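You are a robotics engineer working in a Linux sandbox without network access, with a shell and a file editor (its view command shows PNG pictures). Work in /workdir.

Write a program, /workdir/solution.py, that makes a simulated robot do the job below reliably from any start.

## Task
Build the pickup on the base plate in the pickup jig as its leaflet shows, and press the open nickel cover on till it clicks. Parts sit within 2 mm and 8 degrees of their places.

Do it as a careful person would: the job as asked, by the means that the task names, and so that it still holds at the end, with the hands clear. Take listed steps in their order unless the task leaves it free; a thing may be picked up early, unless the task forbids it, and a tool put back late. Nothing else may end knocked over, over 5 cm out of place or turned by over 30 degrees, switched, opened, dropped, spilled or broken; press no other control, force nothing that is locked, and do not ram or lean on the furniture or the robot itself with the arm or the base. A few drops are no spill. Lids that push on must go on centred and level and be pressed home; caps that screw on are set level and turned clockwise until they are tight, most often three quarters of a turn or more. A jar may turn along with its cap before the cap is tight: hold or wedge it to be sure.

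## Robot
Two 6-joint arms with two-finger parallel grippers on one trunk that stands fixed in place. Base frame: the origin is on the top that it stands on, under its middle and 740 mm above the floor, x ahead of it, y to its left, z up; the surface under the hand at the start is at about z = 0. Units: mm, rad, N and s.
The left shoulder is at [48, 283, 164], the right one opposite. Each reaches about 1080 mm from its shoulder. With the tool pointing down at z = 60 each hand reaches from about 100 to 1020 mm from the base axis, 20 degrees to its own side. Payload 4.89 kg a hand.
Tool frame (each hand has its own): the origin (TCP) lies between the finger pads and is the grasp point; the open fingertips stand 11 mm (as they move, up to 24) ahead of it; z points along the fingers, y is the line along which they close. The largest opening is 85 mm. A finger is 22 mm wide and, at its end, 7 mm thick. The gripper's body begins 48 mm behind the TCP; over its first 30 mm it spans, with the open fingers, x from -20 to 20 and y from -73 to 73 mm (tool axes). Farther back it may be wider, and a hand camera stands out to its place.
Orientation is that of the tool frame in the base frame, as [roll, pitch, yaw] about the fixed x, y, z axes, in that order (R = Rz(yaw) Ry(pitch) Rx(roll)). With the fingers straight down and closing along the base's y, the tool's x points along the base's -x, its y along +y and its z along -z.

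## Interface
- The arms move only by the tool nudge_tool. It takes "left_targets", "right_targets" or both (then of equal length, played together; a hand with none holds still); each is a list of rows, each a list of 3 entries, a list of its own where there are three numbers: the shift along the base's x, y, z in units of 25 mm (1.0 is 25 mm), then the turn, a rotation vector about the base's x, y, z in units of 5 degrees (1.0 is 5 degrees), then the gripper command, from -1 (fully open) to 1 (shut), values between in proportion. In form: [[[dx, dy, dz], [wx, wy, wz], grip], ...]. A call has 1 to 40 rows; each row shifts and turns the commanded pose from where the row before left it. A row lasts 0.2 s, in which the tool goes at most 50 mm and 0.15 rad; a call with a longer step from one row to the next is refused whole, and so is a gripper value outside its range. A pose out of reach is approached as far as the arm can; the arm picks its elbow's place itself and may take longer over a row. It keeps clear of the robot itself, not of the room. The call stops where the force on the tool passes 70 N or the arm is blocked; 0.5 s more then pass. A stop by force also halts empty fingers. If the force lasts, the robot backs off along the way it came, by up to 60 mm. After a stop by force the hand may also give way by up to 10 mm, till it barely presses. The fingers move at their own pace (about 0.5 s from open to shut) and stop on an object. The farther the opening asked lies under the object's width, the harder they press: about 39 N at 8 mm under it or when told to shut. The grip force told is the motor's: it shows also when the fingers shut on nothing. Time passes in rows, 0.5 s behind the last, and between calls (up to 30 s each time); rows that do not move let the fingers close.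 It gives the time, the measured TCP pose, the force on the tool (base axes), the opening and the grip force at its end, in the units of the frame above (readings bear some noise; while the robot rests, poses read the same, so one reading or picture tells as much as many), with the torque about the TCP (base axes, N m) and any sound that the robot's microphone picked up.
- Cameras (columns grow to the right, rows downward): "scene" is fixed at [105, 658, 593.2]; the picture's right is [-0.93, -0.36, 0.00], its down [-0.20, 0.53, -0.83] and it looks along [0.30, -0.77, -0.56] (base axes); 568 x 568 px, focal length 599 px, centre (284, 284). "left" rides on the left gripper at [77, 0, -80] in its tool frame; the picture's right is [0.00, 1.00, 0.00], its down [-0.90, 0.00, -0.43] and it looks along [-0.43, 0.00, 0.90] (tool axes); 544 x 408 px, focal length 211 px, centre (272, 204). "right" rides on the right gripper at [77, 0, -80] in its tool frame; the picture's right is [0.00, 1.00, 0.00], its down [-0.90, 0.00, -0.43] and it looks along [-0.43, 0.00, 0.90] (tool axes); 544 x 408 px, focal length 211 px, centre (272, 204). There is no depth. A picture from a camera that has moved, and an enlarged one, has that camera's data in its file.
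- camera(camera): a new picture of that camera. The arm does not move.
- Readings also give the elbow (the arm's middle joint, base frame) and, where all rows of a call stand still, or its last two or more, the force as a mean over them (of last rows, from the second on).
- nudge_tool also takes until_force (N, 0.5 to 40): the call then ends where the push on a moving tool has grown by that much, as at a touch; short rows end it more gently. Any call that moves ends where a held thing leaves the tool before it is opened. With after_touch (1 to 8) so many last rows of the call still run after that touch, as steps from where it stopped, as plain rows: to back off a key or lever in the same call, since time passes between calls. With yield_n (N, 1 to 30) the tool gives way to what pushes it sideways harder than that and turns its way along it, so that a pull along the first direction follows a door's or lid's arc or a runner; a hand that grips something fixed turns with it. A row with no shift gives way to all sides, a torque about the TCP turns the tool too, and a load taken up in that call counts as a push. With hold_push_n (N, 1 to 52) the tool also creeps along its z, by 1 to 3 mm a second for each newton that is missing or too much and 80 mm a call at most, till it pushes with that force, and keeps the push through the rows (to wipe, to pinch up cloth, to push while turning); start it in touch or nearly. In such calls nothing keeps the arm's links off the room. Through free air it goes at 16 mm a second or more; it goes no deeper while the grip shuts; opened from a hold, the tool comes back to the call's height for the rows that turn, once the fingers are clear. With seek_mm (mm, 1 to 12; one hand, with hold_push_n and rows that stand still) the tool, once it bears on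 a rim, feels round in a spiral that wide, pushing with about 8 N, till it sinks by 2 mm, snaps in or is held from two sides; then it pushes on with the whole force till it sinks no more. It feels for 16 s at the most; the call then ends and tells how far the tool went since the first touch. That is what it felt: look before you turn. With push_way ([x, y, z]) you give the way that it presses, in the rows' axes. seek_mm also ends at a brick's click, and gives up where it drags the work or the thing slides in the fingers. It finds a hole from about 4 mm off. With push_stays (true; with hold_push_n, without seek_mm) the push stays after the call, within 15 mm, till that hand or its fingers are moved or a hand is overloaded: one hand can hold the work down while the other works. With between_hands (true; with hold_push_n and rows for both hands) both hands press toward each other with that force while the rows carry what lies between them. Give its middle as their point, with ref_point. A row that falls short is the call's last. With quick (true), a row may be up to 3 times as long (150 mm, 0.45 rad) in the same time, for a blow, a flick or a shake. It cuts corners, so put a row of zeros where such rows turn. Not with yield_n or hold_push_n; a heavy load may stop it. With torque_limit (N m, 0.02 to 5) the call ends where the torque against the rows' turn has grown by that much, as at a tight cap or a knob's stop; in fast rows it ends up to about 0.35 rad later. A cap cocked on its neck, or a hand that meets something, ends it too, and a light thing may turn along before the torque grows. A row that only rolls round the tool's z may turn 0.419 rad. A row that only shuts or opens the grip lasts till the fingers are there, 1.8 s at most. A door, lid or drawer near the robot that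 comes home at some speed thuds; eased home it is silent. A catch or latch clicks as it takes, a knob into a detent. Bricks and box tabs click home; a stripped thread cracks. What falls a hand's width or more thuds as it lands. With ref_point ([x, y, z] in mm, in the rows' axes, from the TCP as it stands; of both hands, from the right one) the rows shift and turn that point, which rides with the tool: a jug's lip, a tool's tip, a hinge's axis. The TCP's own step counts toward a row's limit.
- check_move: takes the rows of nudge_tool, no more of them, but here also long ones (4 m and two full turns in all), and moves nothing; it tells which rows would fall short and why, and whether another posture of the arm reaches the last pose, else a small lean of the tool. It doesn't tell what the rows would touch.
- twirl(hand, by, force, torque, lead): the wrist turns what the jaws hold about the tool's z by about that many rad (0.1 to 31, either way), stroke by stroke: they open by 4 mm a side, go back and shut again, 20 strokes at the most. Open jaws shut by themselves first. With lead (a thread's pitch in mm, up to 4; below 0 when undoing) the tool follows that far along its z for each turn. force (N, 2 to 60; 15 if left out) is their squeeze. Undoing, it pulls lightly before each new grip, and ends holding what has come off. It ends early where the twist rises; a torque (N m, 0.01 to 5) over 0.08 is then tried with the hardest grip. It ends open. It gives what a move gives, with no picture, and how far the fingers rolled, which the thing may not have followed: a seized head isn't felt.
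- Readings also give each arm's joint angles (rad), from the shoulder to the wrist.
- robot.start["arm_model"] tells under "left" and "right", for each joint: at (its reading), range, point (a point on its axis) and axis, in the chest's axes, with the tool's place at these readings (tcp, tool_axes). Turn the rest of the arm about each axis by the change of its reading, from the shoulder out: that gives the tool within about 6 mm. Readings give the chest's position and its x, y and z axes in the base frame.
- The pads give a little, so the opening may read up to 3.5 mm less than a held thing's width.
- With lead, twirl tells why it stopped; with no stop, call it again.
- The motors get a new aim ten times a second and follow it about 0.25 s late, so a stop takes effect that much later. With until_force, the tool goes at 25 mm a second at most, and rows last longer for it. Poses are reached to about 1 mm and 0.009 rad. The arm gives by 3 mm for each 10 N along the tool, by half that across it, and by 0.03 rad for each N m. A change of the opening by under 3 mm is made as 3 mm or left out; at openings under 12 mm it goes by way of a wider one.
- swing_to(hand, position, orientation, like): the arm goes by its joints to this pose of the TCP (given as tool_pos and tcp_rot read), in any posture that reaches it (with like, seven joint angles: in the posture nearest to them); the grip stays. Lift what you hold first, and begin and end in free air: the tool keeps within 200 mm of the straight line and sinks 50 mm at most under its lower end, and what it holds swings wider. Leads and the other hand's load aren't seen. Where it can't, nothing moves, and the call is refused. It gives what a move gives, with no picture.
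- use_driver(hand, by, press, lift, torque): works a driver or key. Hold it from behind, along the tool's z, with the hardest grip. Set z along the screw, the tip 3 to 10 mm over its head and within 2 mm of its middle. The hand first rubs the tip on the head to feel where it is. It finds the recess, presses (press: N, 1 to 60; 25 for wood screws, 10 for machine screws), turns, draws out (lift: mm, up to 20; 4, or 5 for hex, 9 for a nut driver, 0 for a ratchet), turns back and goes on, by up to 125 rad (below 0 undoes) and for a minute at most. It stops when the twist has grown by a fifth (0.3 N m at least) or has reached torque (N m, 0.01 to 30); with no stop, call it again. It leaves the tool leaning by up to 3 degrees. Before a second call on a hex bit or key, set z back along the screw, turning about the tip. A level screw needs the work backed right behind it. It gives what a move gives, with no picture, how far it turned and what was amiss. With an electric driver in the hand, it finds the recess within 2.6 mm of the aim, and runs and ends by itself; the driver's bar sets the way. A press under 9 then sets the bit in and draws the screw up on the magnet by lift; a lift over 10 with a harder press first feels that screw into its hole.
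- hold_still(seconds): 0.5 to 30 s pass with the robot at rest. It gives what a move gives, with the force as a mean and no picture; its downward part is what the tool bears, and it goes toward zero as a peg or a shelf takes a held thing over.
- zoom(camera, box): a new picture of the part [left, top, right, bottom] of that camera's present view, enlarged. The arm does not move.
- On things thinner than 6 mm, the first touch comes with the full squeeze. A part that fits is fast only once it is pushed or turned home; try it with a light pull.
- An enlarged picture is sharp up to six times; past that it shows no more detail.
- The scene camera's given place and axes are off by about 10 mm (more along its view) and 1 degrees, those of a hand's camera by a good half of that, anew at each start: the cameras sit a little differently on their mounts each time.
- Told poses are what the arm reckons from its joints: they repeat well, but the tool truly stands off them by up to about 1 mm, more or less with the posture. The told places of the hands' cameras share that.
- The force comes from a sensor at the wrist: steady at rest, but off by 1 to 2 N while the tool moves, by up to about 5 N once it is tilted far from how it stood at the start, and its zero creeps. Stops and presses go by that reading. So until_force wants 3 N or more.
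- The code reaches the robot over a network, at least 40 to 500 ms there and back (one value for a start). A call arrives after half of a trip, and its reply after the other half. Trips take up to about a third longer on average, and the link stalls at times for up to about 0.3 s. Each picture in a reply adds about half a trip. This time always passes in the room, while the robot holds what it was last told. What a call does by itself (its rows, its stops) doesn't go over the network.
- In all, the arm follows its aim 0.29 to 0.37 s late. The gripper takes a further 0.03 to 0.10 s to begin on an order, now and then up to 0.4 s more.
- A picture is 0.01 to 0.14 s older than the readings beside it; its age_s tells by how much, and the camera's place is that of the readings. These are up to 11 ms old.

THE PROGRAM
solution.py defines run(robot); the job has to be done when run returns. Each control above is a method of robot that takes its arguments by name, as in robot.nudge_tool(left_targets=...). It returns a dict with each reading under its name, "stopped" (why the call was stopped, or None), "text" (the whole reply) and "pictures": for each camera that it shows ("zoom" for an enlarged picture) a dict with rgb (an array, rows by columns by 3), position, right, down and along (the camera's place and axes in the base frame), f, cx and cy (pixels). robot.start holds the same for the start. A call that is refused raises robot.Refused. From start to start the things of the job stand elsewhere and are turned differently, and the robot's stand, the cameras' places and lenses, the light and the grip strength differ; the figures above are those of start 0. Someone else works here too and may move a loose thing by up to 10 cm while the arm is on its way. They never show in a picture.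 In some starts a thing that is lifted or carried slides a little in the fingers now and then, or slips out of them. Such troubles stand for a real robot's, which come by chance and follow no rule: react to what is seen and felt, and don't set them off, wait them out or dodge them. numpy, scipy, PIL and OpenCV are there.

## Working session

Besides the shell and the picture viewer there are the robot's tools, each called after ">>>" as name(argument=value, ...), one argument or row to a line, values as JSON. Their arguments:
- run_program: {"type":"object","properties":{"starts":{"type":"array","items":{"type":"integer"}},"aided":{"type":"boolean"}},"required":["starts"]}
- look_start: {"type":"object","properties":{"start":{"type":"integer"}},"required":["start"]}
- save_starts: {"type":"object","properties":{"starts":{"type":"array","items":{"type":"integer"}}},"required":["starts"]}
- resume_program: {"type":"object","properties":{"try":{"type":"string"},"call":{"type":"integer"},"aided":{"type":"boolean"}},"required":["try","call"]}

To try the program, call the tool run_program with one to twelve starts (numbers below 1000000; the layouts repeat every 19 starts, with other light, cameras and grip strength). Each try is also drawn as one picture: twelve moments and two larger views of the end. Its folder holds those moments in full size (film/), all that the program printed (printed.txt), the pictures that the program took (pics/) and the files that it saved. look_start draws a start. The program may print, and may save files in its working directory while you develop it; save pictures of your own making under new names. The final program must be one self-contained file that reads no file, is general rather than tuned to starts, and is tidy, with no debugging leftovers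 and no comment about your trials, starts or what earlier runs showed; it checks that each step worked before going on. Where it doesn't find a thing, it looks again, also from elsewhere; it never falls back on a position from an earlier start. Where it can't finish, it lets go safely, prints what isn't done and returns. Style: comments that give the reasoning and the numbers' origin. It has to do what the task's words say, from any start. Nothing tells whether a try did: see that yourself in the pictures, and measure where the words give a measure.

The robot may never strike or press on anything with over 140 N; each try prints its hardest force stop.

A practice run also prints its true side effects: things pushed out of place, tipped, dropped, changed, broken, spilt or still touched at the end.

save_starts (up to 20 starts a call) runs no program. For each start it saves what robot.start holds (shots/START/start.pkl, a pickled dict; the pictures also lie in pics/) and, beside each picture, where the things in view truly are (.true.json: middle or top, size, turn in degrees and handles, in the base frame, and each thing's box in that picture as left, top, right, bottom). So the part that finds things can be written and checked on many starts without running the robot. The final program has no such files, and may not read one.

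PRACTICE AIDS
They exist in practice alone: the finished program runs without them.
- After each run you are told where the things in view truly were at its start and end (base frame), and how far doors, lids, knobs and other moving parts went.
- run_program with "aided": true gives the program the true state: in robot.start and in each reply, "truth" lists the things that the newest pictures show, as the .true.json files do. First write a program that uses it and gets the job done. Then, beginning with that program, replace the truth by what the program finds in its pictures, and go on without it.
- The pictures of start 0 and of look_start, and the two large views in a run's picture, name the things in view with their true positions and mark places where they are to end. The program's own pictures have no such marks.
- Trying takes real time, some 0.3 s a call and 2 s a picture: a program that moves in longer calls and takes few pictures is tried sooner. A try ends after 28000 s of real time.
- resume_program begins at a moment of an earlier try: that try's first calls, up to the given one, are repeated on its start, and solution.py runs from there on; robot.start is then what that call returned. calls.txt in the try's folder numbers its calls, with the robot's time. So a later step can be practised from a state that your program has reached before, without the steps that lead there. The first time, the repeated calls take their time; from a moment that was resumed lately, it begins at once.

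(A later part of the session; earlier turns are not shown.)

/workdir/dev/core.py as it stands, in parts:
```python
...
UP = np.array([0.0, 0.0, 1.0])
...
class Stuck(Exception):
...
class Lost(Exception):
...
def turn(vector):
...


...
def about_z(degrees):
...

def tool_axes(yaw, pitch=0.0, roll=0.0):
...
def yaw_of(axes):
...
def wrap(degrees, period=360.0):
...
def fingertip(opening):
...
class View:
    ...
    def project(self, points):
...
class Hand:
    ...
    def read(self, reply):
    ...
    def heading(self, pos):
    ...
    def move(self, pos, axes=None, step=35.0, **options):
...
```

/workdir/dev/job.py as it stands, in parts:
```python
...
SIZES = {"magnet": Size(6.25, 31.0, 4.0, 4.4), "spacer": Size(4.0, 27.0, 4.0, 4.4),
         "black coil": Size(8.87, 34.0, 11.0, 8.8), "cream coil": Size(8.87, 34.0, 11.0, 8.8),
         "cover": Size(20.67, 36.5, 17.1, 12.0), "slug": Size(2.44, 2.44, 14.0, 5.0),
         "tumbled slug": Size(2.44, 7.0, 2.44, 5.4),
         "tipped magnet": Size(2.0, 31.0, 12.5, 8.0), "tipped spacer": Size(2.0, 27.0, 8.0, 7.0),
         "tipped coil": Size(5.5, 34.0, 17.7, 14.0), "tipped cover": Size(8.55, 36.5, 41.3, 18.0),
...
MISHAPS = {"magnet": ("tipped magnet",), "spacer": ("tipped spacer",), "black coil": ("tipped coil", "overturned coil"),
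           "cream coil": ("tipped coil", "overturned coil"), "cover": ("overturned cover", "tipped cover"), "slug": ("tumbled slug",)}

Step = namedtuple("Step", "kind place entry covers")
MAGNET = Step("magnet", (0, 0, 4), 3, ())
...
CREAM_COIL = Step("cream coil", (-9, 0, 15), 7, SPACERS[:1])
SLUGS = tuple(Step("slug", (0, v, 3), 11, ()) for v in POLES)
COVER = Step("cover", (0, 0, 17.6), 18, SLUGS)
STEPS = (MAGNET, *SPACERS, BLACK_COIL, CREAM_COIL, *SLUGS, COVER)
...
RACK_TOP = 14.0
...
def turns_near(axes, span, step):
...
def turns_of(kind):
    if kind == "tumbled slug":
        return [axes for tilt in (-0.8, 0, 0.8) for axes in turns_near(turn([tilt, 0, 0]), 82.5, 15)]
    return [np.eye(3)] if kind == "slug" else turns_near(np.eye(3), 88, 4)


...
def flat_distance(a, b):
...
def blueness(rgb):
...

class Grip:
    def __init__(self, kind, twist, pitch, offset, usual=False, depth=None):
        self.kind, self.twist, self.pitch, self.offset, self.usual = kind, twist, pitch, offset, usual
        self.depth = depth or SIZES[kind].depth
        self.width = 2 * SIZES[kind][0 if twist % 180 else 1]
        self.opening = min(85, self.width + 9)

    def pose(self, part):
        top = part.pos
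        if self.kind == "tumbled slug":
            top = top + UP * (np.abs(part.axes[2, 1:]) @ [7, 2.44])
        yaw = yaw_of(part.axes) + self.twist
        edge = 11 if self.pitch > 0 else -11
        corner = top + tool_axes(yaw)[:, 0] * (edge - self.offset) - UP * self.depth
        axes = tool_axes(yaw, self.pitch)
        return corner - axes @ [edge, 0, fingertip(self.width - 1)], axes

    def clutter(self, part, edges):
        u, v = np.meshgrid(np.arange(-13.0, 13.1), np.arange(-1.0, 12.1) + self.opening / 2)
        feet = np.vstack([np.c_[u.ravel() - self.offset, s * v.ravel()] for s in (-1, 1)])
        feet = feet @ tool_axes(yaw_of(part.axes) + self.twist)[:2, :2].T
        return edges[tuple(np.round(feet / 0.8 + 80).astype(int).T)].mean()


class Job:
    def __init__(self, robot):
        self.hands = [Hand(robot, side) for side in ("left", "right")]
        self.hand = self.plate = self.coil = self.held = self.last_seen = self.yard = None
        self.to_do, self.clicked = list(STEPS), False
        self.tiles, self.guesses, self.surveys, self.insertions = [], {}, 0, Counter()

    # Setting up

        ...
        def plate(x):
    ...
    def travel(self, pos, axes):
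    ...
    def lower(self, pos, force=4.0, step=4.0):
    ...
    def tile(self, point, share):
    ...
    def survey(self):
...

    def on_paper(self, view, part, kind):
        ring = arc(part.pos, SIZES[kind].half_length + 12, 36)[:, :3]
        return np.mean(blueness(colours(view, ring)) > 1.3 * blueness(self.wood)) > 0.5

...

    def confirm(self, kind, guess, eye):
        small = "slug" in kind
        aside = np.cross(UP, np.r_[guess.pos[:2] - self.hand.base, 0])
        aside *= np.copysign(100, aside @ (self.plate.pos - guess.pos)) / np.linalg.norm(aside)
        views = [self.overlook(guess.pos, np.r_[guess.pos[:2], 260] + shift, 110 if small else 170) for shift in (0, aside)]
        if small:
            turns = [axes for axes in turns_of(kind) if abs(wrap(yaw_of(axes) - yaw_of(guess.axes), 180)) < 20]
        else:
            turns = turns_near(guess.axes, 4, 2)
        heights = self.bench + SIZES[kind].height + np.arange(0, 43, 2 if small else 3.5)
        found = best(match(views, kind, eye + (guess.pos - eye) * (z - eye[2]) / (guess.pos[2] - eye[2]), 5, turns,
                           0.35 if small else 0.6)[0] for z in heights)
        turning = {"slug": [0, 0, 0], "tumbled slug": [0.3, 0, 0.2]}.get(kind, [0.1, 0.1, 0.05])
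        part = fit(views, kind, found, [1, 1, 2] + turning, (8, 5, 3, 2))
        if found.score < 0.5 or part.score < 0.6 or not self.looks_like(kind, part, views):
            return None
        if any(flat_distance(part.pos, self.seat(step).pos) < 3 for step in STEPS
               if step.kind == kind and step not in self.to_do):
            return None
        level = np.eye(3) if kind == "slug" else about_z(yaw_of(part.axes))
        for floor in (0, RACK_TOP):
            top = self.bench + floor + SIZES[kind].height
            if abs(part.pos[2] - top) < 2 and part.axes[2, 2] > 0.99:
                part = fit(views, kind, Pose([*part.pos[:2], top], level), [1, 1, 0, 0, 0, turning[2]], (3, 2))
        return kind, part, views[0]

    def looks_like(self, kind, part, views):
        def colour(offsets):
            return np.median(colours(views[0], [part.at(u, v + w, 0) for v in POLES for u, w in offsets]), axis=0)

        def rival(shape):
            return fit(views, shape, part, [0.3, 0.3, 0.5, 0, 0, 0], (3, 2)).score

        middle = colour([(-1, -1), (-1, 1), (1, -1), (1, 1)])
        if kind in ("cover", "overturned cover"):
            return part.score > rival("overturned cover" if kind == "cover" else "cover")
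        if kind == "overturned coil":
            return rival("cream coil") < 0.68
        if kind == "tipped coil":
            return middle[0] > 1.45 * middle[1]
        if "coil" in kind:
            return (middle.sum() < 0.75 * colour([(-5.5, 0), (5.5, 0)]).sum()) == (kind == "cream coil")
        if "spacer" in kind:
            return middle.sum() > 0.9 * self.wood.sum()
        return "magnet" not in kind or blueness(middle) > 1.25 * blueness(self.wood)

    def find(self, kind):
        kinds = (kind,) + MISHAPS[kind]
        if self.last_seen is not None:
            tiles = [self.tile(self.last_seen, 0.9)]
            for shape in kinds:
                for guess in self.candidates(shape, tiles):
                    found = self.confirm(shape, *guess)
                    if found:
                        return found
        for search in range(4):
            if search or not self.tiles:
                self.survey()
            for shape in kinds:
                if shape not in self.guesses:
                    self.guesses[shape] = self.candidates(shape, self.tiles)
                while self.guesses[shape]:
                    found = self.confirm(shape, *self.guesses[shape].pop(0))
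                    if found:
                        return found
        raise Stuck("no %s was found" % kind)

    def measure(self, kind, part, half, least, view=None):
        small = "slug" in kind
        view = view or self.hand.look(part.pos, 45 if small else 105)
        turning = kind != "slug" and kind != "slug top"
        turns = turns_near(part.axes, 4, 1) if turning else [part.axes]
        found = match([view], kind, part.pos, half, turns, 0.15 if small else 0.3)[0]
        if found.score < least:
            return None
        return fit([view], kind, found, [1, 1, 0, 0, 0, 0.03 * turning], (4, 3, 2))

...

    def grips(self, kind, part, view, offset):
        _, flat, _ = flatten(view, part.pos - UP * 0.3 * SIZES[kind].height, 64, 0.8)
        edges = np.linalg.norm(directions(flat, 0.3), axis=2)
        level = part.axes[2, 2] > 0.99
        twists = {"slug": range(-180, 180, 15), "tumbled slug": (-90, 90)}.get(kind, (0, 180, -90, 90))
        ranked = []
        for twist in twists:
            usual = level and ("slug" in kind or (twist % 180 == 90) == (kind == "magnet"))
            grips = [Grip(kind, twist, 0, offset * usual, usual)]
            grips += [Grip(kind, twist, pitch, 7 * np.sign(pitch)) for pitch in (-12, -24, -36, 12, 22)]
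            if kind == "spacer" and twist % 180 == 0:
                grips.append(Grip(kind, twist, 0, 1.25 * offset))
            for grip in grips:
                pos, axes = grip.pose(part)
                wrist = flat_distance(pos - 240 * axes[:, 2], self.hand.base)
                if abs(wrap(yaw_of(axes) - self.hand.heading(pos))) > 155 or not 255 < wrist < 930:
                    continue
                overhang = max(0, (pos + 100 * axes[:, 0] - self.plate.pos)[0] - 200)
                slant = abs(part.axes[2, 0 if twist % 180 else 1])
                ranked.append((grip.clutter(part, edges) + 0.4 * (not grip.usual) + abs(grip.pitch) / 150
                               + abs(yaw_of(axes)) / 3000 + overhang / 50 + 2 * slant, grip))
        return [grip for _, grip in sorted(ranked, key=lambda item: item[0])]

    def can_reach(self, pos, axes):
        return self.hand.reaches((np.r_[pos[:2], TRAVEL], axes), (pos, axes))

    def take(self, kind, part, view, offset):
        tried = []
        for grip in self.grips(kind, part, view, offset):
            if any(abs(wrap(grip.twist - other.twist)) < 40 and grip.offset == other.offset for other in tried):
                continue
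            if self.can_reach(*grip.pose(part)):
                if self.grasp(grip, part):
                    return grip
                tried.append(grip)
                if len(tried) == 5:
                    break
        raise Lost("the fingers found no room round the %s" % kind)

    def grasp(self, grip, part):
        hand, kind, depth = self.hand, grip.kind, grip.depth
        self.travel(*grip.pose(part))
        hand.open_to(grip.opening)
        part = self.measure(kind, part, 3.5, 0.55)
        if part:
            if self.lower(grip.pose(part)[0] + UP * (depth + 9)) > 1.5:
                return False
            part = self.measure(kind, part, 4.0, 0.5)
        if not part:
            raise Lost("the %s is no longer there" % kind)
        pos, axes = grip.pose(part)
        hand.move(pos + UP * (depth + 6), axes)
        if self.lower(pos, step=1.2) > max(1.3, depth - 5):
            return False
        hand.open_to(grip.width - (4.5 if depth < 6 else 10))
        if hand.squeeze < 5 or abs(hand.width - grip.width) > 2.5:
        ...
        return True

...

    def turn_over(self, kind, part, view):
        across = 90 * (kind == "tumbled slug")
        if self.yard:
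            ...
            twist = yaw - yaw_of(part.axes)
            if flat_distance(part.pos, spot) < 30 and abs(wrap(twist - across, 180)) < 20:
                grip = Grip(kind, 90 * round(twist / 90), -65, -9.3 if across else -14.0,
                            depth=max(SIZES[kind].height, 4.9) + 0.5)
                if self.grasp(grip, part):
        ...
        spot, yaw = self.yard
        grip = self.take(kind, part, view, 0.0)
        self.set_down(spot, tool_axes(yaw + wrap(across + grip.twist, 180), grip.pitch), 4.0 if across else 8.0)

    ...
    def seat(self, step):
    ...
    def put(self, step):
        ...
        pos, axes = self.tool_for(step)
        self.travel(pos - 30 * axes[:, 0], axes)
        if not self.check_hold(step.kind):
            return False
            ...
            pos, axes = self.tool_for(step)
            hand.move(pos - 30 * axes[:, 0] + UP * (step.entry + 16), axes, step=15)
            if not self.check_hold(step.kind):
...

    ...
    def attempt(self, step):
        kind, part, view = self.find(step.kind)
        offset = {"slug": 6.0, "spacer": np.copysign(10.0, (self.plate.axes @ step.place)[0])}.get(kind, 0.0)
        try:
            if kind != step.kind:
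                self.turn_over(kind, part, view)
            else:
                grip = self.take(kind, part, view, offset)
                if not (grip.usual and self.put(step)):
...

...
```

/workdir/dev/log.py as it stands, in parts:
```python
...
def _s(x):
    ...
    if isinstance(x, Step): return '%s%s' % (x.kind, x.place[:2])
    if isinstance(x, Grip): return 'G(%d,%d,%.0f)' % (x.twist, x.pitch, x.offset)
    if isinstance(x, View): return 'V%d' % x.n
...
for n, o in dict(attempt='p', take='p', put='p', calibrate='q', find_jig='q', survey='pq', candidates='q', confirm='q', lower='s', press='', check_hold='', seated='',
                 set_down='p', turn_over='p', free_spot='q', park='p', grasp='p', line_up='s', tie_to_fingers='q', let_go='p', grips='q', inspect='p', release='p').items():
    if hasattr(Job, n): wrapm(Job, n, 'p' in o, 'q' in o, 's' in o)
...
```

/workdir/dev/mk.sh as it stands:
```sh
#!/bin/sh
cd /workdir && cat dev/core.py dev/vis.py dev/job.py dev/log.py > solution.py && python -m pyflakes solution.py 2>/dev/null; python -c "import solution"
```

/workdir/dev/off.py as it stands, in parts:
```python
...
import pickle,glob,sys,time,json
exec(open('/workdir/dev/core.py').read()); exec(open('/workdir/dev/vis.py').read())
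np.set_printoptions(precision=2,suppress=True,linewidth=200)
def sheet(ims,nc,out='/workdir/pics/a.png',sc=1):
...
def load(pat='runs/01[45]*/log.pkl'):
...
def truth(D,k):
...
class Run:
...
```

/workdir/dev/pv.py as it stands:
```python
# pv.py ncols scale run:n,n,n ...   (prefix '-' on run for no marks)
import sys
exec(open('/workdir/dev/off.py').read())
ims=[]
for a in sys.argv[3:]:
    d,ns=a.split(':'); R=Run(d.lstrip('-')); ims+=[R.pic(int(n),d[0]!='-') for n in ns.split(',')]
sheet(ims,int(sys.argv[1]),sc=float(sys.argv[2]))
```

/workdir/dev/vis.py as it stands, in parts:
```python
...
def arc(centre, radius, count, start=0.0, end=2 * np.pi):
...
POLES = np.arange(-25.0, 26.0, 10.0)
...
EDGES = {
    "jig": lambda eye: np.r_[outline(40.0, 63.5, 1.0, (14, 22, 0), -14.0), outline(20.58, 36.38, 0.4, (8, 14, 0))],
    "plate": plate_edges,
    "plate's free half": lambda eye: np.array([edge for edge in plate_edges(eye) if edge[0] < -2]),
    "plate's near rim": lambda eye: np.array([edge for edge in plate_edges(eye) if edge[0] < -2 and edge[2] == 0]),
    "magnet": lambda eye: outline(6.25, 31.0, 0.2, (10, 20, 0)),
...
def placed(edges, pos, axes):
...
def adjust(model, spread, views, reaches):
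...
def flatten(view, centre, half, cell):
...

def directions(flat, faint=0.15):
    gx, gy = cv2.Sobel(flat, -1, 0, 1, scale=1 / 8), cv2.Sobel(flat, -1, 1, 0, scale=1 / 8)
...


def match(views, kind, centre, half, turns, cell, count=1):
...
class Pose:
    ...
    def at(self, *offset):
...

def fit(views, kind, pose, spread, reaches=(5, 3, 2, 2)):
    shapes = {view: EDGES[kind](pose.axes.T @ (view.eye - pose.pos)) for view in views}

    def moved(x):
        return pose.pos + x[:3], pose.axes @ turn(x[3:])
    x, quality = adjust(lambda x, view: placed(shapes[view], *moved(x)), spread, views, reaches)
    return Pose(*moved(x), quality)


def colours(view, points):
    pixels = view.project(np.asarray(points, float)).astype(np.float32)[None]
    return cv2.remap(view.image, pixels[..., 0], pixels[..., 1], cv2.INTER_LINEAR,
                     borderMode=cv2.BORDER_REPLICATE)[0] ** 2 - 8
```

```bash
cd /workdir && cat > /tmp/t.py <<'E'
exec(open('/workdir/dev/off.py').read())
out=[]; crops=[]
bl=lambda c:(c[...,2]+5)/(c[...,0]+5)
for D in load():
    S=truth(D,'slug'); V=[(l['tag'],View(l['pic'],D['m'])) for l in D['log'] if l['tag'] in('survey','top pole slug')]
    wood=np.median([v.rgb[::8,::8] for t,v in V if t=='survey'],axis=(0,1,2)); r=[]
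    for t in S:
        if t['tilt']>10: continue
        c=np.array(t['centre'],float); c[2]=D['zb']-26+14
        for tag,v in V:
            px=v.project(c)
            if not(40<px[0]<504 and 40<px[1]<368): continue
            p=match([v],'slug',c,4,[np.eye(3)],0.5)[0]
            col=np.median(colours(v,[p.at(a,b,0) for a,b in((0,0),(.8,0),(-.8,0),(0,.8),(0,-.8))]),axis=0)
            ring=np.median(colours(v,arc(p.pos,9,16)[:,:3]),axis=0)
            out.append((D['s'],tag=='survey',p.score,col[2]/wood[2],col[2]/ring[2],bl(col)/bl(wood)))
            x,y=v.project(p.pos).astype(int); crops.append(v.rgb[y-24:y+24,x-24:x+24])
o=np.array(out); pickle.dump((o,crops),open('/tmp/o.pkl','wb'))
for s in (0,1): 
    q=o[o[:,1]==s]; print(len(q)); print(np.percentile(q[:,2:],[0,1,5,25,50,95],axis=0))
idx=np.argsort(o[:,3])[:20]; print(o[idx][:10]); sheet([crops[i] for i in list(idx)+list(np.argsort(o[:,2])[:20]) if crops[i].shape==(48,48,3)],10,sc=2.5)
E
python3 /tmp/t.py
```

```text
188
[[0.1  0.21 0.2  0.76]
 [0.26 0.21 0.22 0.78]
 [0.37 0.47 0.82 0.91]
 [0.83 2.41 2.47 1.44]
 [0.91 2.61 2.62 1.47]
 [0.96 2.98 2.95 1.55]]
244
[[0.06 0.25 0.27 0.81]
 [0.07 0.3  0.3  0.82]
 [0.09 0.36 0.36 0.88]
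 [0.24 0.46 0.46 0.95]
 [0.4  1.07 1.13 1.13]
 [0.94 2.79 2.77 1.5 ]]
[[47.    0.    0.44  0.21  0.22  0.76]
 [35.    0.    0.22  0.21  0.21  0.77]
 [39.    0.    0.8   0.21  0.2   0.79]
 [20.    0.    0.76  0.24  0.22  0.8 ]
 [47.    1.    0.69  0.25  0.27  0.87]
 [39.    0.    0.76  0.26  0.23  0.8 ]
 [26.    1.    0.3   0.26  0.28  0.82]
 [19.    0.    0.53  0.27  0.27  0.8 ]
 [39.    0.    0.1   0.28  0.71  0.85]
 [34.    0.    0.42  0.28  0.3   0.82]]
```

View /workdir/pics/a.png

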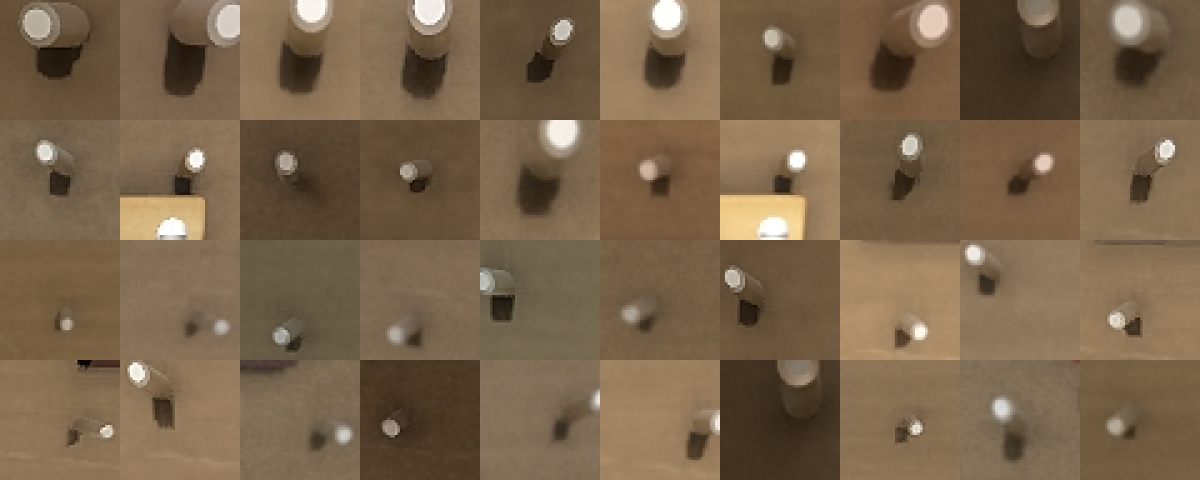

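```bash
cd /workdir && sed -i "s/c\[2\]=D\['zb'\]-26+14/c[2]=14/; s/'slug',c,4,/'slug',c,8,/" /tmp/t.py && python3 /tmp/t.py
```

```text
177
[[0.6  0.21 0.2  0.73]
 [0.66 0.31 0.28 0.82]
 [0.73 2.18 2.34 1.41]
 [0.85 2.48 2.49 1.45]
 [0.9  2.64 2.63 1.47]
 [0.95 2.99 2.9  1.54]]
215
[[0.48 0.37 0.36 0.89]
 [0.53 0.41 0.38 0.93]
 [0.57 0.5  0.47 0.98]
 [0.69 2.28 2.37 1.4 ]
 [0.8  2.49 2.53 1.44]
 [0.93 2.91 2.93 1.53]]
[[39.    0.    0.75  0.21  0.2   0.73]
 [39.    0.    0.75  0.28  0.25  0.83]
 [21.    0.    0.8   0.31  0.32  0.81]
 [24.    0.    0.6   0.33  0.34  0.88]
 [34.    0.    0.62  0.34  0.29  0.86]
 [34.    1.    0.77  0.37  0.39  0.93]
 [34.    1.    0.75  0.41  0.42  0.96]
 [23.    1.    0.63  0.41  0.36  0.98]
 [42.    1.    0.61  0.42  0.4   0.96]
 [21.    1.    0.64  0.42  0.38  0.93]]
```

View /workdir/pics/a.png

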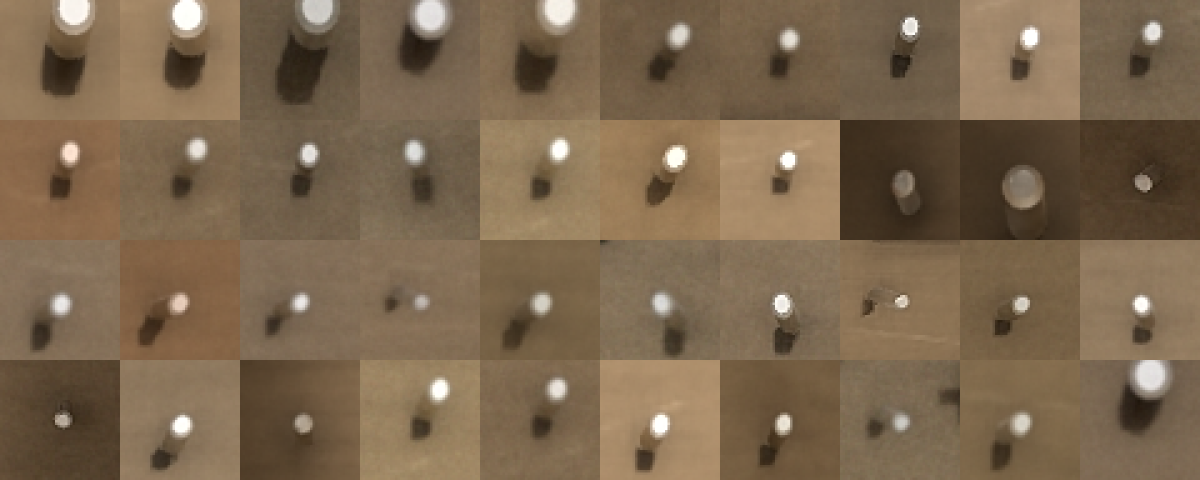

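```bash
cd /workdir && python3 - <<'E'
p='/workdir/dev/vis.py'; s=open(p).read()
s=s.replace('''def directions(flat''','''def glints(view, centre, half):
    grid, flat, shown = flatten(view, centre, half, 0.5)
    blue = ndimage.gaussian_filter(flat[..., 2], 1.5)
    shine = blue / ndimage.grey_opening(blue, 15)
    return grid[shown & (shine > 1.12) & (shine == ndimage.maximum_filter(shine, 21))]


def directions(flat''')
open(p,'w').write(s)
p='/workdir/dev/job.py'; s=open(p).read()
a=s.index("    def on_paper("); b=s.index("    def looks_like(")
s=s[:a]+'''    def on_paper(self, view, point, kind):
        ring = arc(point, SIZES[kind].half_length + 12, 36)[:, :3]
        return np.mean(blueness(colours(view, ring)) > 1.3 * blueness(self.wood)) > 0.5

    def shiny(self, view, part, kind):
        length = SIZES[kind].half_length - 1
        seen = colours(view, [part.at(u, v, 0) for u in (-1, 0, 1) for v in np.linspace(-length, length, 7)])
        lit = seen[np.argsort(seen[:, 2])[-4]]
        around = np.percentile(colours(view, arc(part.pos, 10, 24)[:, :3])[:, 2], 30)
        return lit[2] > 1.1 * around and blueness(lit) > 1.2 * blueness(self.wood)

    def candidates(self, kind, tiles):
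        small = "slug" in kind
        found = []
        for point, view in tiles:
            centre = point + UP * SIZES[kind].height
            if small:
                seen = [match([view], kind, spot, SIZES[kind].half_length, turns_of(kind), 0.5)[0]
                        for spot in glints(view, centre, [125, 175]) if not self.on_paper(view, spot, kind)]
                found += [(part, view.eye) for part in seen if part.score > 0.45 and self.shiny(view, part, kind)]
            else:
                seen = [part for floor in (0, RACK_TOP, 30)
                        for part in match([view], kind, centre + UP * floor, [110, 150], turns_of(kind), 1.0, 3)]
                found += [(part, view.eye) for part in seen if part.score > 0.6 and not self.on_paper(view, part.pos, kind)]
        distinct = []
        for part, eye in sorted(found, key=lambda item: -item[0].score):
            if all(flat_distance(part.pos, other.pos) > (6 if small else 14) for other, _ in distinct):
                distinct.append((part, eye))
        return distinct[:(24 if small else 6) if len(tiles) > 1 else 4]

'''+s[s.index("    def confirm("):]
s=s.replace("turns_near(turn([tilt, 0, 0]), 82.5, 15)","turns_near(turn([tilt, 0, 0]), 85, 10)")
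open(p,'w').write(s)
E
cat > /tmp/t.py <<'E'
exec(open('/workdir/dev/off.py').read()); exec(open('/workdir/dev/job.py').read())
from multiprocessing import Pool
def one(D):
    j=Job.__new__(Job); V=[View(l['pic'],D['m']) for l in D['log'] if l['tag']=='survey']; J=D['J']
    pts=[np.array([x,J[1]+y,0.]) for i,x in enumerate((J[0]+130,J[0]-20,J[0]-170)) for y in (-240,0,240)[::1-2*(i%2)]]
    j.wood=np.median([v.rgb[::8,::8] for v in V],axis=(0,1,2)); S=truth(D,'slug'); o='%d'%D['s']
    for kind in ('slug','tumbled slug'):
        t=time.time(); C=j.candidates(kind,list(zip(pts,V)))
        o+=' |%ds '%(time.time()-t)+' '.join(('*' if any(flat_distance(p.pos,t['centre'])<9 and (t['tilt']<10)==(kind=='slug') for t in S) else '')+'%d'%(100*p.score) for p,e in C)
    return o+' /%d'%len(S)
with Pool(2) as P: print('\n'.join(P.map(one,list(load()))))
E
OMP_NUM_THREADS=1 python3 /tmp/t.py
```

```text
19 |1s *91 *87 *84 83 82 *82 *82 80 80 79 *79 77 77 71 69 60 55 52 51 51 47 46 46 45 |15s 72 69 67 64 63 63 62 62 62 59 58 57 57 56 56 56 56 55 55 54 53 53 53 53 /6
20 |1s *90 *83 *83 *82 *77 *76 68 62 59 58 58 56 55 54 54 54 54 53 51 51 51 49 49 49 |27s 71 70 68 67 67 66 66 66 65 64 63 60 60 60 60 59 59 59 59 59 59 59 58 58 /6
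21 |1s *88 *86 *83 83 *81 *80 78 73 *71 70 67 62 61 60 56 52 51 51 51 50 50 49 49 49 |20s 72 68 68 67 65 65 64 64 63 62 61 60 60 60 59 59 59 58 57 56 55 55 55 55 /6
22 |1s *96 *89 *88 88 86 *83 79 *79 79 78 *76 71 69 67 56 54 52 52 51 51 50 50 49 49 |18s 70 68 66 66 65 64 61 61 60 60 59 58 58 58 58 58 57 57 56 56 56 55 55 55 /6
23 |1s *90 *88 *86 *85 *85 *78 68 58 55 53 53 52 52 52 51 50 49 48 48 47 46 46 45 |26s 74 70 68 67 67 64 62 62 62 62 61 61 60 58 58 57 57 55 55 54 53 53 53 52 /6
24 |1s *88 *87 81 *75 70 69 *66 65 *63 62 61 *60 58 57 54 54 52 48 48 47 46 45 45 |15s 74 74 69 69 66 64 64 63 63 63 63 62 61 59 58 57 57 56 55 55 54 54 54 54 /6
25 |1s *94 90 87 86 85 85 *83 *83 80 *80 *80 *80 73 72 70 59 52 51 51 48 48 47 47 45 |21s 71 70 70 65 64 64 63 63 62 61 58 58 58 58 58 58 57 57 57 57 57 56 56 56 /6
26 |1s 87 *87 *86 84 83 82 *82 *80 *79 78 75 74 *72 70 62 61 56 54 49 46 46 46 |18s 71 66 66 65 64 64 64 62 61 60 59 58 58 57 57 57 56 55 55 54 54 54 53 53 /6
27 |1s *84 *81 74 69 *69 69 *68 66 65 62 59 59 58 58 58 56 54 53 52 52 52 52 52 52 |22s *80 78 *74 69 68 67 66 64 64 64 63 63 63 62 61 61 60 60 58 56 56 56 53 53 /6
28 |1s *90 *89 *87 *86 *84 *74 67 65 59 58 57 55 55 54 53 53 53 52 52 51 51 49 49 49 |20s 72 67 66 64 63 62 61 61 61 60 60 60 57 57 57 57 57 56 56 56 55 55 55 54 /6
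29 |1s *94 *93 *92 *79 74 *74 *70 69 67 67 63 62 62 61 59 54 53 53 52 52 50 50 49 48 |21s 69 67 66 66 65 64 63 60 59 59 59 58 58 58 58 57 57 57 56 56 54 54 53 53 /6
30 |1s *93 *91 *89 *88 76 73 *72 *70 70 69 68 66 65 64 61 61 61 60 59 59 57 50 48 46 |21s 77 72 70 67 65 65 64 64 64 63 63 63 60 59 59 58 58 57 57 56 56 55 53 53 /6
31 |1s *94 *91 *88 *87 *84 *72 71 67 67 64 62 61 61 60 59 59 56 55 55 53 52 51 51 50 |23s 71 68 67 66 66 65 64 62 62 61 60 60 59 58 57 57 57 56 56 55 55 55 55 54 /6
32 |1s *92 *88 *88 *87 *86 *83 71 70 68 67 63 62 61 59 58 58 58 57 54 53 52 52 51 51 |21s 72 72 67 64 64 63 63 63 59 59 59 59 58 58 58 56 56 54 54 54 54 53 53 53 /6
33 |1s *88 *86 *86 *80 72 70 70 68 68 64 63 61 60 60 *60 60 59 59 57 *56 53 51 51 50 |18s 70 67 67 66 66 66 65 63 63 61 61 59 59 58 57 57 57 57 56 56 56 56 56 55 /6
34 |1s *95 *91 *90 *84 *84 *80 79 78 76 72 64 60 55 53 53 53 52 52 49 49 49 48 47 47 |19s 75 71 67 66 65 65 64 64 64 62 61 61 60 59 59 59 59 59 58 56 56 54 53 53 /6
35 |1s *94 *92 *91 *90 *88 72 *69 67 65 65 64 61 61 59 59 59 59 59 58 57 53 52 52 51 |21s 72 69 68 67 66 66 66 65 64 61 60 59 58 58 58 57 57 57 56 56 55 55 55 54 /6
36 |1s *90 *90 *89 *88 *86 *82 79 77 71 68 65 62 61 60 59 57 56 56 54 53 53 52 49 49 |16s 68 64 63 63 63 62 62 62 60 60 59 58 58 58 57 56 56 55 54 53 53 53 53 53 /6
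37 |1s *92 *92 91 90 89 88 *88 *87 87 *83 82 81 78 75 68 *64 63 63 60 60 57 54 53 51 |18s 66 65 64 64 63 63 63 62 61 61 60 60 59 59 59 58 57 57 57 56 55 55 55 53 /6
39 |1s *91 *86 *85 *83 74 73 *70 68 67 63 61 *61 60 56 56 53 53 53 52 51 50 49 49 47 |23s 73 72 70 67 67 67 66 66 65 65 63 62 62 61 61 60 58 58 58 56 56 55 55 55 /6
42 |1s *91 *89 *88 *88 *88 *77 77 74 74 73 71 70 68 65 63 63 60 60 60 58 56 54 54 51 |22s 72 70 70 68 67 67 67 65 65 64 59 57 57 56 56 56 56 56 55 55 55 54 54 53 /6
47 |1s *93 *92 *90 *84 *83 *81 73 72 70 67 63 62 62 61 61 58 57 56 54 52 51 49 46 46 |20s 73 68 66 64 62 60 59 58 57 56 56 55 54 54 54 53 53 53 52 52 52 52 51 51 /6
```

```bash
cd /workdir && for r in 029_start0 029_start8; do awk '/> grasp/{printf "\n%s %s %s:", $1,$5,$6; n=0} /match (tumbled )?slug d/{if(n++<2){for(i=1;i<=NF;i++) if($i ~ /^s0/ || $i ~ /^s1/) printf " %s",$i}}' runs/$r/log.txt | grep "s0" | awk '$1<1100'; done | cut -c1-70 | paste - - ; grep -h "confirm \[slug" runs/029_start*/log.txt | sed 's/.*-> \(None\|\[slug\).* m\([0-9.]*\) P(\([-0-9.]*\) \([-0-9.]*\) \([-0-9.]*\) .* s\([0-9.]*\))/\1 \2 \6 \3 \4 \5/' | awk '$3>0.55' | sort -k1,1 -k3,3n | awk '{printf "%s m%s f%s (%d %d %d) | ", $1,$2,$3,$4,$5,$6}' | cut -c1-2500
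```

```text
288 P(438.34 -123.74: s0.96 s0.99) s0.92 s0.97)	318 P(249.56 26.93: s0.94 s0.98) s0.90 s0.82)
358 P(505.80 -125.76: s0.92 s0.97) s0.88 s0.95)	390 P(166.70 -97.60: s0.95 s1.00) s0.92 s0.97)
441 P(266.99 -33.31: s0.95 s0.98) s0.93 s0.95)	500 P(305.36 236.26: s0.95 s0.97) s0.94 s0.77)
557 P(309.04 227.39: s0.95 s0.96) s0.91 s0.94)	862 P(365.71 -349.32: s0.63 s0.49) s0.61 s0.61)
913 P(233.90 -41.06: s0.68 s0.42) s0.66 s0.51)	1067 P(174.41 -60.22: s0.87 s0.93) s0.89 s0.91)
1094 P(434.51 -108.26: s0.91 s0.75) s0.94 s0.81)	282 P(389.89 -199.12: s0.95 s0.99) s0.92 s0.95)
312 P(244.36 -167.73: s0.94 s0.97) s0.90 s0.90)	345 P(403.17 13.10: s0.95 s0.98) s0.93 s0.94)
376 P(256.60 -134.60: s0.95 s0.98) s0.92 s0.90)	505 P(373.06 2.21: s0.87 s0.85) s0.72 s0.83)
562 P(345.44 -31.77: s0.83 s0.92) s0.85 s0.79)	571 P(345.44 -31.77: s0.81 s0.85) s0.84 s0.81)
581 P(345.44 -31.77: s0.85 s0.94) s0.85 s0.90)	591 P(345.44 -31.77: s0.85 s0.95) s0.85 s0.83)
601 P(345.44 -31.77: s0.72 s0.85) s0.92 s0.92)	662 P(309.83 -21.07: s0.67 s0.72) s0.62 s0.68)
719 P(315.91 -21.42: s0.94 s0.92) s0.91 s0.75)	746 P(176.34 -98.55: s0.91 s1.00) s0.95 s1.00)
774 P(178.45 -115.33: s0.95 s0.98) s0.90 s0.93)	879 P(345.40 -31.83: s0.87 s0.93) s0.80 s0.75)
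888 P(345.40 -31.83: s0.82 s0.88) s0.85 s0.79)	898 P(345.40 -31.83: s0.86 s0.92) s0.90 s0.93)
908 P(345.40 -31.83: s0.85 s0.97) s0.83 s0.90)	918 P(345.40 -31.83: s0.73 s0.88) s0.95 s0.91)
975 P(345.29 -31.89: s0.80 s0.88) s0.84 s0.84)	984 P(345.29 -31.89: s0.84 s0.90) s0.92 s0.85)
994 P(345.29 -31.89: s0.80 s0.85) s0.83 s0.83)	1004 P(345.29 -31.89: s0.81 s0.90) s0.80 s0.88)
1014 P(345.29 -31.89: s0.75 s0.87) s0.96 s0.88)	1075 P(345.54 -31.81: s0.85 s0.93) s0.78 s0.84)
1084 P(345.54 -31.81: s0.83 s0.85) s0.91 s0.81)	1094 P(345.54 -31.81: s0.86 s0.91) s0.88 s0.94)
None m0.52 f0.56 (324 6 47) | None m0.67 f0.56 (305 318 43) | None m0.69 f0.56 (325 -115 45) | None m0.58 f0.59 (324 6 47) | None m0.63 f0.59 (325 -95 44) | None m0.65 f0.59 (325 -86 43) | None m0.68 f0.59 (325 -126 45) | None m0.58 f0.60 (325 -4 47) | None m0.63 f0.60 (325 -95 44) | None m0.67 f0.60 (325 -126 46) | None m0.70 f0.60 (325 -126 45) | None m0.67 f0.61 (325 -126 45) | None m0.66 f0.62 (325 -115 44) | None m0.66 f0.63 (324 15 45) | None m0.66 f0.63 (325 -126 45) | None m0.67 f0.63 (325 -115 45) | None m0.67 f0.63 (326 -115 45) | None m0.66 f0.64 (325 -95 45) | None m0.68 f0.64 (326 -115 45) | None m0.64 f0.65 (325 -14 46) | None m0.67 f0.65 (325 -95 45) | None m0.67 f0.65 (325 -95 45) | None m0.68 f0.65 (325 -126 45) | None m0.68 f0.67 (325 -126 45) | None m0.62 f0.68 (325 -14 47) | None m0.62 f0.69 (325 -115 45) | None m0.66 f0.69 (325 -95 45) | None m0.68 f0.69 (325 -115 45) | None m0.69 f0.70 (325 -126 45) | None m0.70 f0.71 (325 -126 45) | None m0.53 f0.72 (326 -125 47) | None m0.70 f0.72 (326 -115 45) | None m0.67 f0.73 (325 -115 45) | None m0.64 f0.74 (326 -106 45) | None m0.67 f0.74 (325 -95 45) | None m0.55 f0.75 (325 -14 46) | None m0.67 f0.77 (325 -95 45) | None m0.65 f0.78 (326 -106 45) | None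 m0.72 f0.79 (325 -115 44) | None m0.66 f0.80 (325 -95 45) | None m0.68 f0.80 (325 -95 45) | None m0.64 f0.81 (325 -126 45) | None m0.71 f0.81 (325 -126 45) | None m0.72 f0.81 (325 -126 45) | None m0.63 f0.82 (326 -85 45) | None m0.59 f0.83 (326 -106 45) | [slug m0.64 f0.64 (166 -97 13) | [slug m0.53 f0.71 (178 -115 14) | [slug m0.60 f0.72 (403 13 15) | [slug m0.61 f0.73 (267 -33 15) | [slug m0.77 f0.76 (305 236 15) | [slug m0.74 f0.79 (438 -123 13) | [slug m0.57 f0.80 (244 -167 14) | [slug m0.90 f0.80 (505 -125 13) | [slug m0.73 f0.83 (249 26 15) | [slug m0.59 f0.88 (389 -199 15) | [slug m0.53 f0.91 (256 -134 14) | [slug m0.81 f1.00 (429 -125 15) | 
```

```bash
cd /workdir && python3 - <<'E'
p='/workdir/dev/vis.py'; s=open(p).read()
a=s.index("def fit("); b=s.index("def colours(")
s=s[:a]+'''def fit(views, kind, pose, spread, reaches=(5, 3, 2, 2)):
    shapes = {view: EDGES[kind](pose.axes.T @ (view.eye - pose.pos)) for view in views}

    def model(x, view):
        astray = np.r_[x[6:], 0] * (view is not views[0])
        return placed(shapes[view], pose.pos + x[:3] + astray, pose.axes @ turn(x[3:6]))

    x, quality = adjust(model, [*spread, *[0.5 * (len(views) > 1)] * 2], views, reaches)
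    return Pose(pose.pos + x[:3], pose.axes @ turn(x[3:6]), quality)


'''+s[b:]
open(p,'w').write(s)
E
cat > /tmp/t.py <<'E'
exec(open('/workdir/dev/off.py').read()); exec(open('/workdir/dev/job.py').read())
res={}
for d in ('029_start0','029_start8','028_start1'):
    R=Run(d); seen=set(); j=Job.__new__(Job); j.wood=np.array([e for e in R.ev if e[0]=='state'][-1][2]['wood'])
    for e in R.ev:
        if e[0]=='fit' and len(e[1])==2 and e[1][0] not in seen and e[1][0]<1300:
            seen.add(e[1][0]); vs=[R.view(n) for n in e[1]]; k=e[2]
            if e[5]<.3: continue
            turning = {"slug": [0, 0, 0], "tumbled slug": [0.3, 0, 0.2]}.get(k, [0.1, 0.1, 0.05])
            p=fit(vs,k,Pose(e[3],e[4]),[1,1,2]+turning,(8,5,3,2))
            ok=any(l.startswith('%4d'%e[1][1]) and 'confirm' in l and '-> None' not in l for l in R.log)
            sh=j.shiny(vs[0],p,k) if 'slug' in k else 1
            if k=='slug' and abs(p.pos[0]-325)<2 and p.pos[2]>40: continue
            res.setdefault((k,ok),[]).append((p.score,'%d>%d%s z%.1f>%.1f t%d'%(100*e[5],100*p.score,'' if sh else 'D',e[3][2],p.pos[2],np.degrees(np.arccos(min(1,p.axes[2,2]))))))
for k,v in sorted(res.items()): print(k,len(v),' | '.join(x[1] for x in sorted(v)[::-1][:(22 if k[1] else 9)]))
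E
python3 /tmp/t.py
```

```text
('black coil', False) 3 85>91 z12.3>12.2 t0 | 83>89 z10.9>11.6 t0 | 78>84 z12.6>11.6 t0
('black coil', True) 4 86>98 z12.3>11.5 t1 | 97>98 z11.0>11.2 t0 | 92>92 z11.2>11.0 t0 | 88>90 z12.1>11.1 t0
('cover', False) 4 56>57 z17.8>18.0 t0 | 39>46 z16.2>14.6 t2 | 41>43 z15.2>14.7 t2 | 42>42 z15.8>15.5 t2
('cover', True) 3 99>100 z17.7>17.7 t0 | 99>100 z17.6>17.2 t0 | 100>100 z17.8>17.5 t0
('cream coil', True) 4 98>100 z11.3>11.1 t0 | 84>100 z11.5>11.8 t0 | 100>100 z11.6>11.7 t0 | 100>100 z11.1>11.3 t0
('magnet', True) 3 80>92 z18.9>18.2 t4 | 87>89 z30.7>31.1 t5 | 89>88 z19.0>18.7 t2
('overturned coil', False) 1 84>100 z11.3>11.4 t0
('overturned cover', False) 2 47>50 z17.4>17.5 t2 | 44>48 z17.8>16.4 t3
('overturned cover', True) 1 99>98 z18.0>18.2 t0
('slug', False) 57 55>57 z43.9>43.9 t0 | 51>52D z12.5>11.9 t0 | 42>50D z13.2>12.6 t0 | 50>50D z21.4>21.5 t0 | 47>50 z43.6>44.3 t0 | 31>49 z18.0>16.8 t0 | 43>49D z17.9>18.7 t0 | 45>46D z15.3>15.8 t0 | 45>46 z12.4>12.5 t0
('slug', True) 12 75>99 z15.7>15.2 t0 | 79>98 z13.7>13.9 t0 | 80>97 z13.3>13.4 t0 | 100>97 z15.3>15.0 t0 | 72>91 z15.6>15.5 t0 | 87>90 z15.2>15.0 t0 | 82>88 z15.8>15.5 t0 | 72>86 z15.2>14.8 t0 | 70>86 z14.3>14.4 t0 | 79>85 z14.5>14.4 t0 | 90>83 z14.2>14.0 t0 | 64>60 z13.5>13.0 t0
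('spacer', True) 4 69>100 z18.0>18.3 t1 | 100>100 z18.4>18.8 t0 | 99>99 z19.0>18.7 t1 | 80>90 z18.3>18.7 t1
('tipped coil', False) 7 50>52 z20.6>21.4 t3 | 52>47 z34.5>35.4 t9 | 47>47 z37.3>37.4 t3 | 41>45 z18.3>19.4 t4 | 41>40 z53.2>53.2 t1 | 37>40 z20.2>20.3 t4 | 38>35 z24.5>24.7 t7
('tipped coil', True) 4 85>96 z18.0>17.2 t0 | 76>88 z18.3>16.9 t0 | 80>88 z17.9>16.8 t0 | 80>86 z17.7>16.7 t0
('tipped cover', True) 2 93>96 z41.6>42.3 t0 | 84>95 z40.9>41.9 t0
('tumbled slug', False) 39 39>55 z17.2>16.5 t4 | 40>53 z17.2>16.9 t4 | 41>52 z16.2>16.1 t4 | 39>52 z19.4>18.6 t3 | 40>51 z11.1>11.6 t3 | 46>50 z10.9>10.4 t16 | 50>50D z1.8>1.8 t0 | 49>49D z18.3>18.1 t1 | 56>49D z5.7>5.7 t12
('tumbled slug', True) 15 100>100 z2.8>3.2 t1 | 85>98 z4.5>4.2 t0 | 80>98 z3.8>3.7 t0 | 97>97 z2.5>2.9 t1 | 77>97 z3.8>3.5 t0 | 95>95 z3.5>3.8 t0 | 75>95 z7.8>7.1 t44 | 73>80 z3.0>3.3 t0 | 68>79 z2.3>3.1 t0 | 77>79 z2.6>3.1 t0 | 79>77 z3.2>3.4 t1 | 70>76 z1.8>2.4 t1 | 67>75 z4.0>4.0 t0 | 62>71D z15.7>15.8 t3 | 61>62D z16.7>17.0 t3
```

```bash
cd /workdir && python3 - <<'E'
p='/workdir/dev/job.py'; s=open(p).read()
def rep(a,b,n=1):
    global s
    assert s.count(a)>=1,a
    s=s.replace(a,b)
def between(a,b,new):
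    global s
    i=s.index(a); j=s.index(b,i); s=s[:i]+new+s[j:]
rep('''Step = namedtuple(''','''Sighting = namedtuple("Sighting", "kind pose view flat")
Step = namedtuple(''')
between("class Grip:","class Job:",'''def rise_above(kind, part):
    return np.abs(part.axes[2, 1:]) @ [7, 2.44] if kind == "tumbled slug" else 0.0


class Grip:
    def __init__(self, kind, twist, pitch, offset, depth, doubt=0.0, usual=False):
        self.kind, self.twist, self.pitch, self.offset = kind, twist, pitch, offset
        self.depth, self.doubt, self.usual = depth, doubt, usual
        self.width = 2 * SIZES[kind][0 if twist % 180 else 1]
        self.opening = min(85, self.width + 9)

    def pose(self, part):
        yaw = yaw_of(part.axes) + self.twist
        edge = 11 if self.pitch > 0 else -11
        corner = part.pos + tool_axes(yaw)[:, 0] * (edge - self.offset) + UP * (rise_above(self.kind, part) - self.depth)
        axes = tool_axes(yaw, self.pitch)
        return corner - axes @ [edge, 0, fingertip(self.width - 1)], axes

    def footprint(self, part):
        u, v = np.meshgrid(np.arange(-13.0, 13.1, 0.5), np.arange(-1.0, 12.1, 0.5) + self.opening / 2)
        feet = np.vstack([np.c_[u.ravel() - self.offset, s * v.ravel()] for s in (-1, 1)])
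        feet = feet @ tool_axes(yaw_of(part.axes) + self.twist)[:2, :2].T
        return tuple(np.round(feet / 0.8 + 80).astype(int).T)


''')
between("        if found.score < 0.5 or part.score < 0.6","    def looks_like",'''        if part.score < 0.62 or not self.looks_like(kind, part, views):
            return None
        if any(flat_distance(part.pos, self.seat(step).pos) < 3 for step in STEPS
               if step.kind == kind and step not in self.to_do):
            return None
        level = np.eye(3) if kind == "slug" else about_z(yaw_of(part.axes))
        for floor in (0, RACK_TOP) if kind in ("magnet", "spacer") else (0,):
            top = self.bench + floor + SIZES[kind].height
            if abs(part.pos[2] - top) < 3 and part.axes[2, 2] > 0.98:
                part = fit(views[:1], kind, Pose([*part.pos[:2], top], level), [1, 1, 0, 0, 0, turning[2]], (3, 2))
                return Sighting(kind, part, views[0], True)
        return Sighting(kind, part, views[0], False)

''')
rep('''        if kind in ("cover", "overturned cover"):''','''        if "slug" in kind:
            return self.shiny(views[0], part, kind)
        if kind in ("cover", "overturned cover"):''')
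between("    def find(self","    def measure(",'''    def first_confirmed(self, kinds, tiles, guesses):
        for least in (0.7, 0.0):
            for kind in kinds:
                if kind not in guesses:
                    guesses[kind] = self.candidates(kind, tiles)
                while guesses[kind] and guesses[kind][0][0].score > least:
                    seen = self.confirm(kind, *guesses[kind].pop(0))
                    if seen:
                        return seen
        return None

    def find(self, kind):
        kinds = (kind,) + MISHAPS[kind]
        seen = self.last_seen is not None and self.first_confirmed(kinds, [self.tile(self.last_seen, 0.9)], {})
        for search in range(4):
            if not seen:
                if search or not self.tiles:
                    self.survey()
                seen = self.first_confirmed(kinds, self.tiles, self.guesses)
        if not seen:
            raise Stuck("no %s was found" % kind)
        return seen

''')
between("    def grips(","    def can_reach",'''    def grips(self, seen, offset):
        kind, part = seen.kind, seen.pose
        depth = 2 * rise_above(kind, part) + 0.5 if kind == "tumbled slug" else SIZES[kind].depth
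        doubt = 0.0 if seen.flat else 2.0
        costs = {}
        for twist in range(-180, 180, 15 if kind == "slug" else 90):
            usual = seen.flat and (kind == "slug" or (twist % 180 == 90) == (kind in ("magnet", "tumbled slug")))
            grips = [Grip(kind, twist, 0, offset * usual, depth, doubt, usual)]
            grips += [Grip(kind, twist, pitch, 7 * np.sign(pitch), depth, doubt) for pitch in (-12, -24, -36, 12, 22)]
            if twist % 180 == 0 and kind != "slug":
                edge = 9.7 if kind == "tumbled slug" else 12.5
                grips += [Grip(kind, twist, 0, side * edge, depth, doubt, usual and side * offset > 0) for side in (-1, 1)]
            for grip in grips:
                pos, axes = grip.pose(part)
                wrist = flat_distance(pos - 240 * axes[:, 2], self.hand.base)
                if abs(wrap(yaw_of(axes) - self.hand.heading(pos))) < 155 and 255 < wrist < 930:
                    overhang = max(0, (pos + 100 * axes[:, 0] - self.plate.pos)[0] - 200)
                    slant = abs(part.axes[2, 0 if twist % 180 else 1])
                    costs[grip] = (0.4 * (not grip.usual) + abs(grip.pitch) / 150 + abs(grip.offset - offset) / 50
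                                   + abs(yaw_of(axes)) / 3000 + overhang / 50 + 2 * slant)
        return costs

''')
between("    def take(","    def grasp(",'''    def take(self, seen, offset):
        part, costs = seen.pose, self.grips(seen, offset)
        _, flat, _ = flatten(seen.view, part.pos - UP * 0.3 * SIZES[seen.kind].height, 64, 0.8)
        clutter, blocked = np.linalg.norm(directions(flat, 0.3), axis=2), 0
        while costs and blocked < 6:
            grip = min(costs, key=lambda grip: costs[grip] + clutter[grip.footprint(part)].mean())
            del costs[grip]
            if self.can_reach(*grip.pose(part)):
                if self.grasp(grip, part):
                    return grip
                clutter[grip.footprint(part)] += 0.6
                blocked += 1
        raise Lost("the fingers found no room round the %s" % seen.kind)

''')
rep('''        part = self.measure(kind, part, 3.5, 0.55)
        if part:
            if self.lower(grip.pose(part)[0] + UP * (depth + 9)) > 1.5:''','''        part = self.measure(kind, part, 3.5, 0.6)
        if part:
            if self.lower(grip.pose(part)[0] + UP * (depth + 9)) > 2:''')
rep("if self.lower(pos, step=1.2) > max(1.3, depth - 5):","if self.lower(pos - UP * grip.doubt, step=1.2) > max(1.3, depth - 5) + 2 * grip.doubt:")
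rep('''    def turn_over(self, kind, part, view):
''','''    def turn_over(self, seen):
        kind, part = seen.kind, seen.pose
''')
rep('''if flat_distance(part.pos, spot) < 30 and abs(''','''if seen.flat and flat_distance(part.pos, spot) < 30 and abs(''')
rep('''-9.3 if across else -14.0,
                            depth=max(SIZES[kind].height, 4.9) + 0.5)''','''-9.3 if across else -14.0,
                            max(SIZES[kind].height, 4.9) + 0.5)''')
rep("grip = self.take(kind, part, view, 0.0)","grip = self.take(seen, 0.0)")
rep('''        kind, part, view = self.find(step.kind)
        offset = {"slug": 6.0, "spacer": np.copysign(10.0, (self.plate.axes @ step.place)[0])}.get(kind, 0.0)
        try:
            if kind != step.kind:
                self.turn_over(kind, part, view)
            else:
                grip = self.take(kind, part, view, offset)''','''        seen = self.find(step.kind)
        offset = {"slug": 6.0, "spacer": np.copysign(10.0, (self.plate.axes @ step.place)[0])}.get(step.kind, 0.0)
        try:
            if seen.kind != step.kind:
                self.turn_over(seen)
            else:
                grip = self.take(seen, offset)''')
rep('''        self.travel(pos - 30 * axes[:, 0], axes)
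        if not self.check_hold''','''        back = 60 if step == MAGNET else 30
        self.travel(pos - back * axes[:, 0], axes)
        if not self.check_hold''')
rep("hand.move(pos - 30 * axes[:, 0] + UP * (step.entry + 16)","hand.move(pos - back * axes[:, 0] + UP * (step.entry + 16)")
rep('for v in POLES)\nCOVER','for v in POLES.tolist())\nCOVER')
open(p,'w').write(s)
p='/workdir/dev/log.py'; s=open(p).read()
rep("    if isinstance(x, Grip):","    if isinstance(x, dict): return ''\n    if isinstance(x, Grip):")
rep(" grips='q',","")
open(p,'w').write(s)
E
dev/mk.sh; grep -n "confirm \[slug.*166\." runs/029_start0/log.txt | cut -c1-60; python3 dev/pv.py 2 0.8 029_start0:387,389
```

```text
307: 389  confirm [slug P(172.17 -100.21 13.64 y-0.0 t0.0 s0
```

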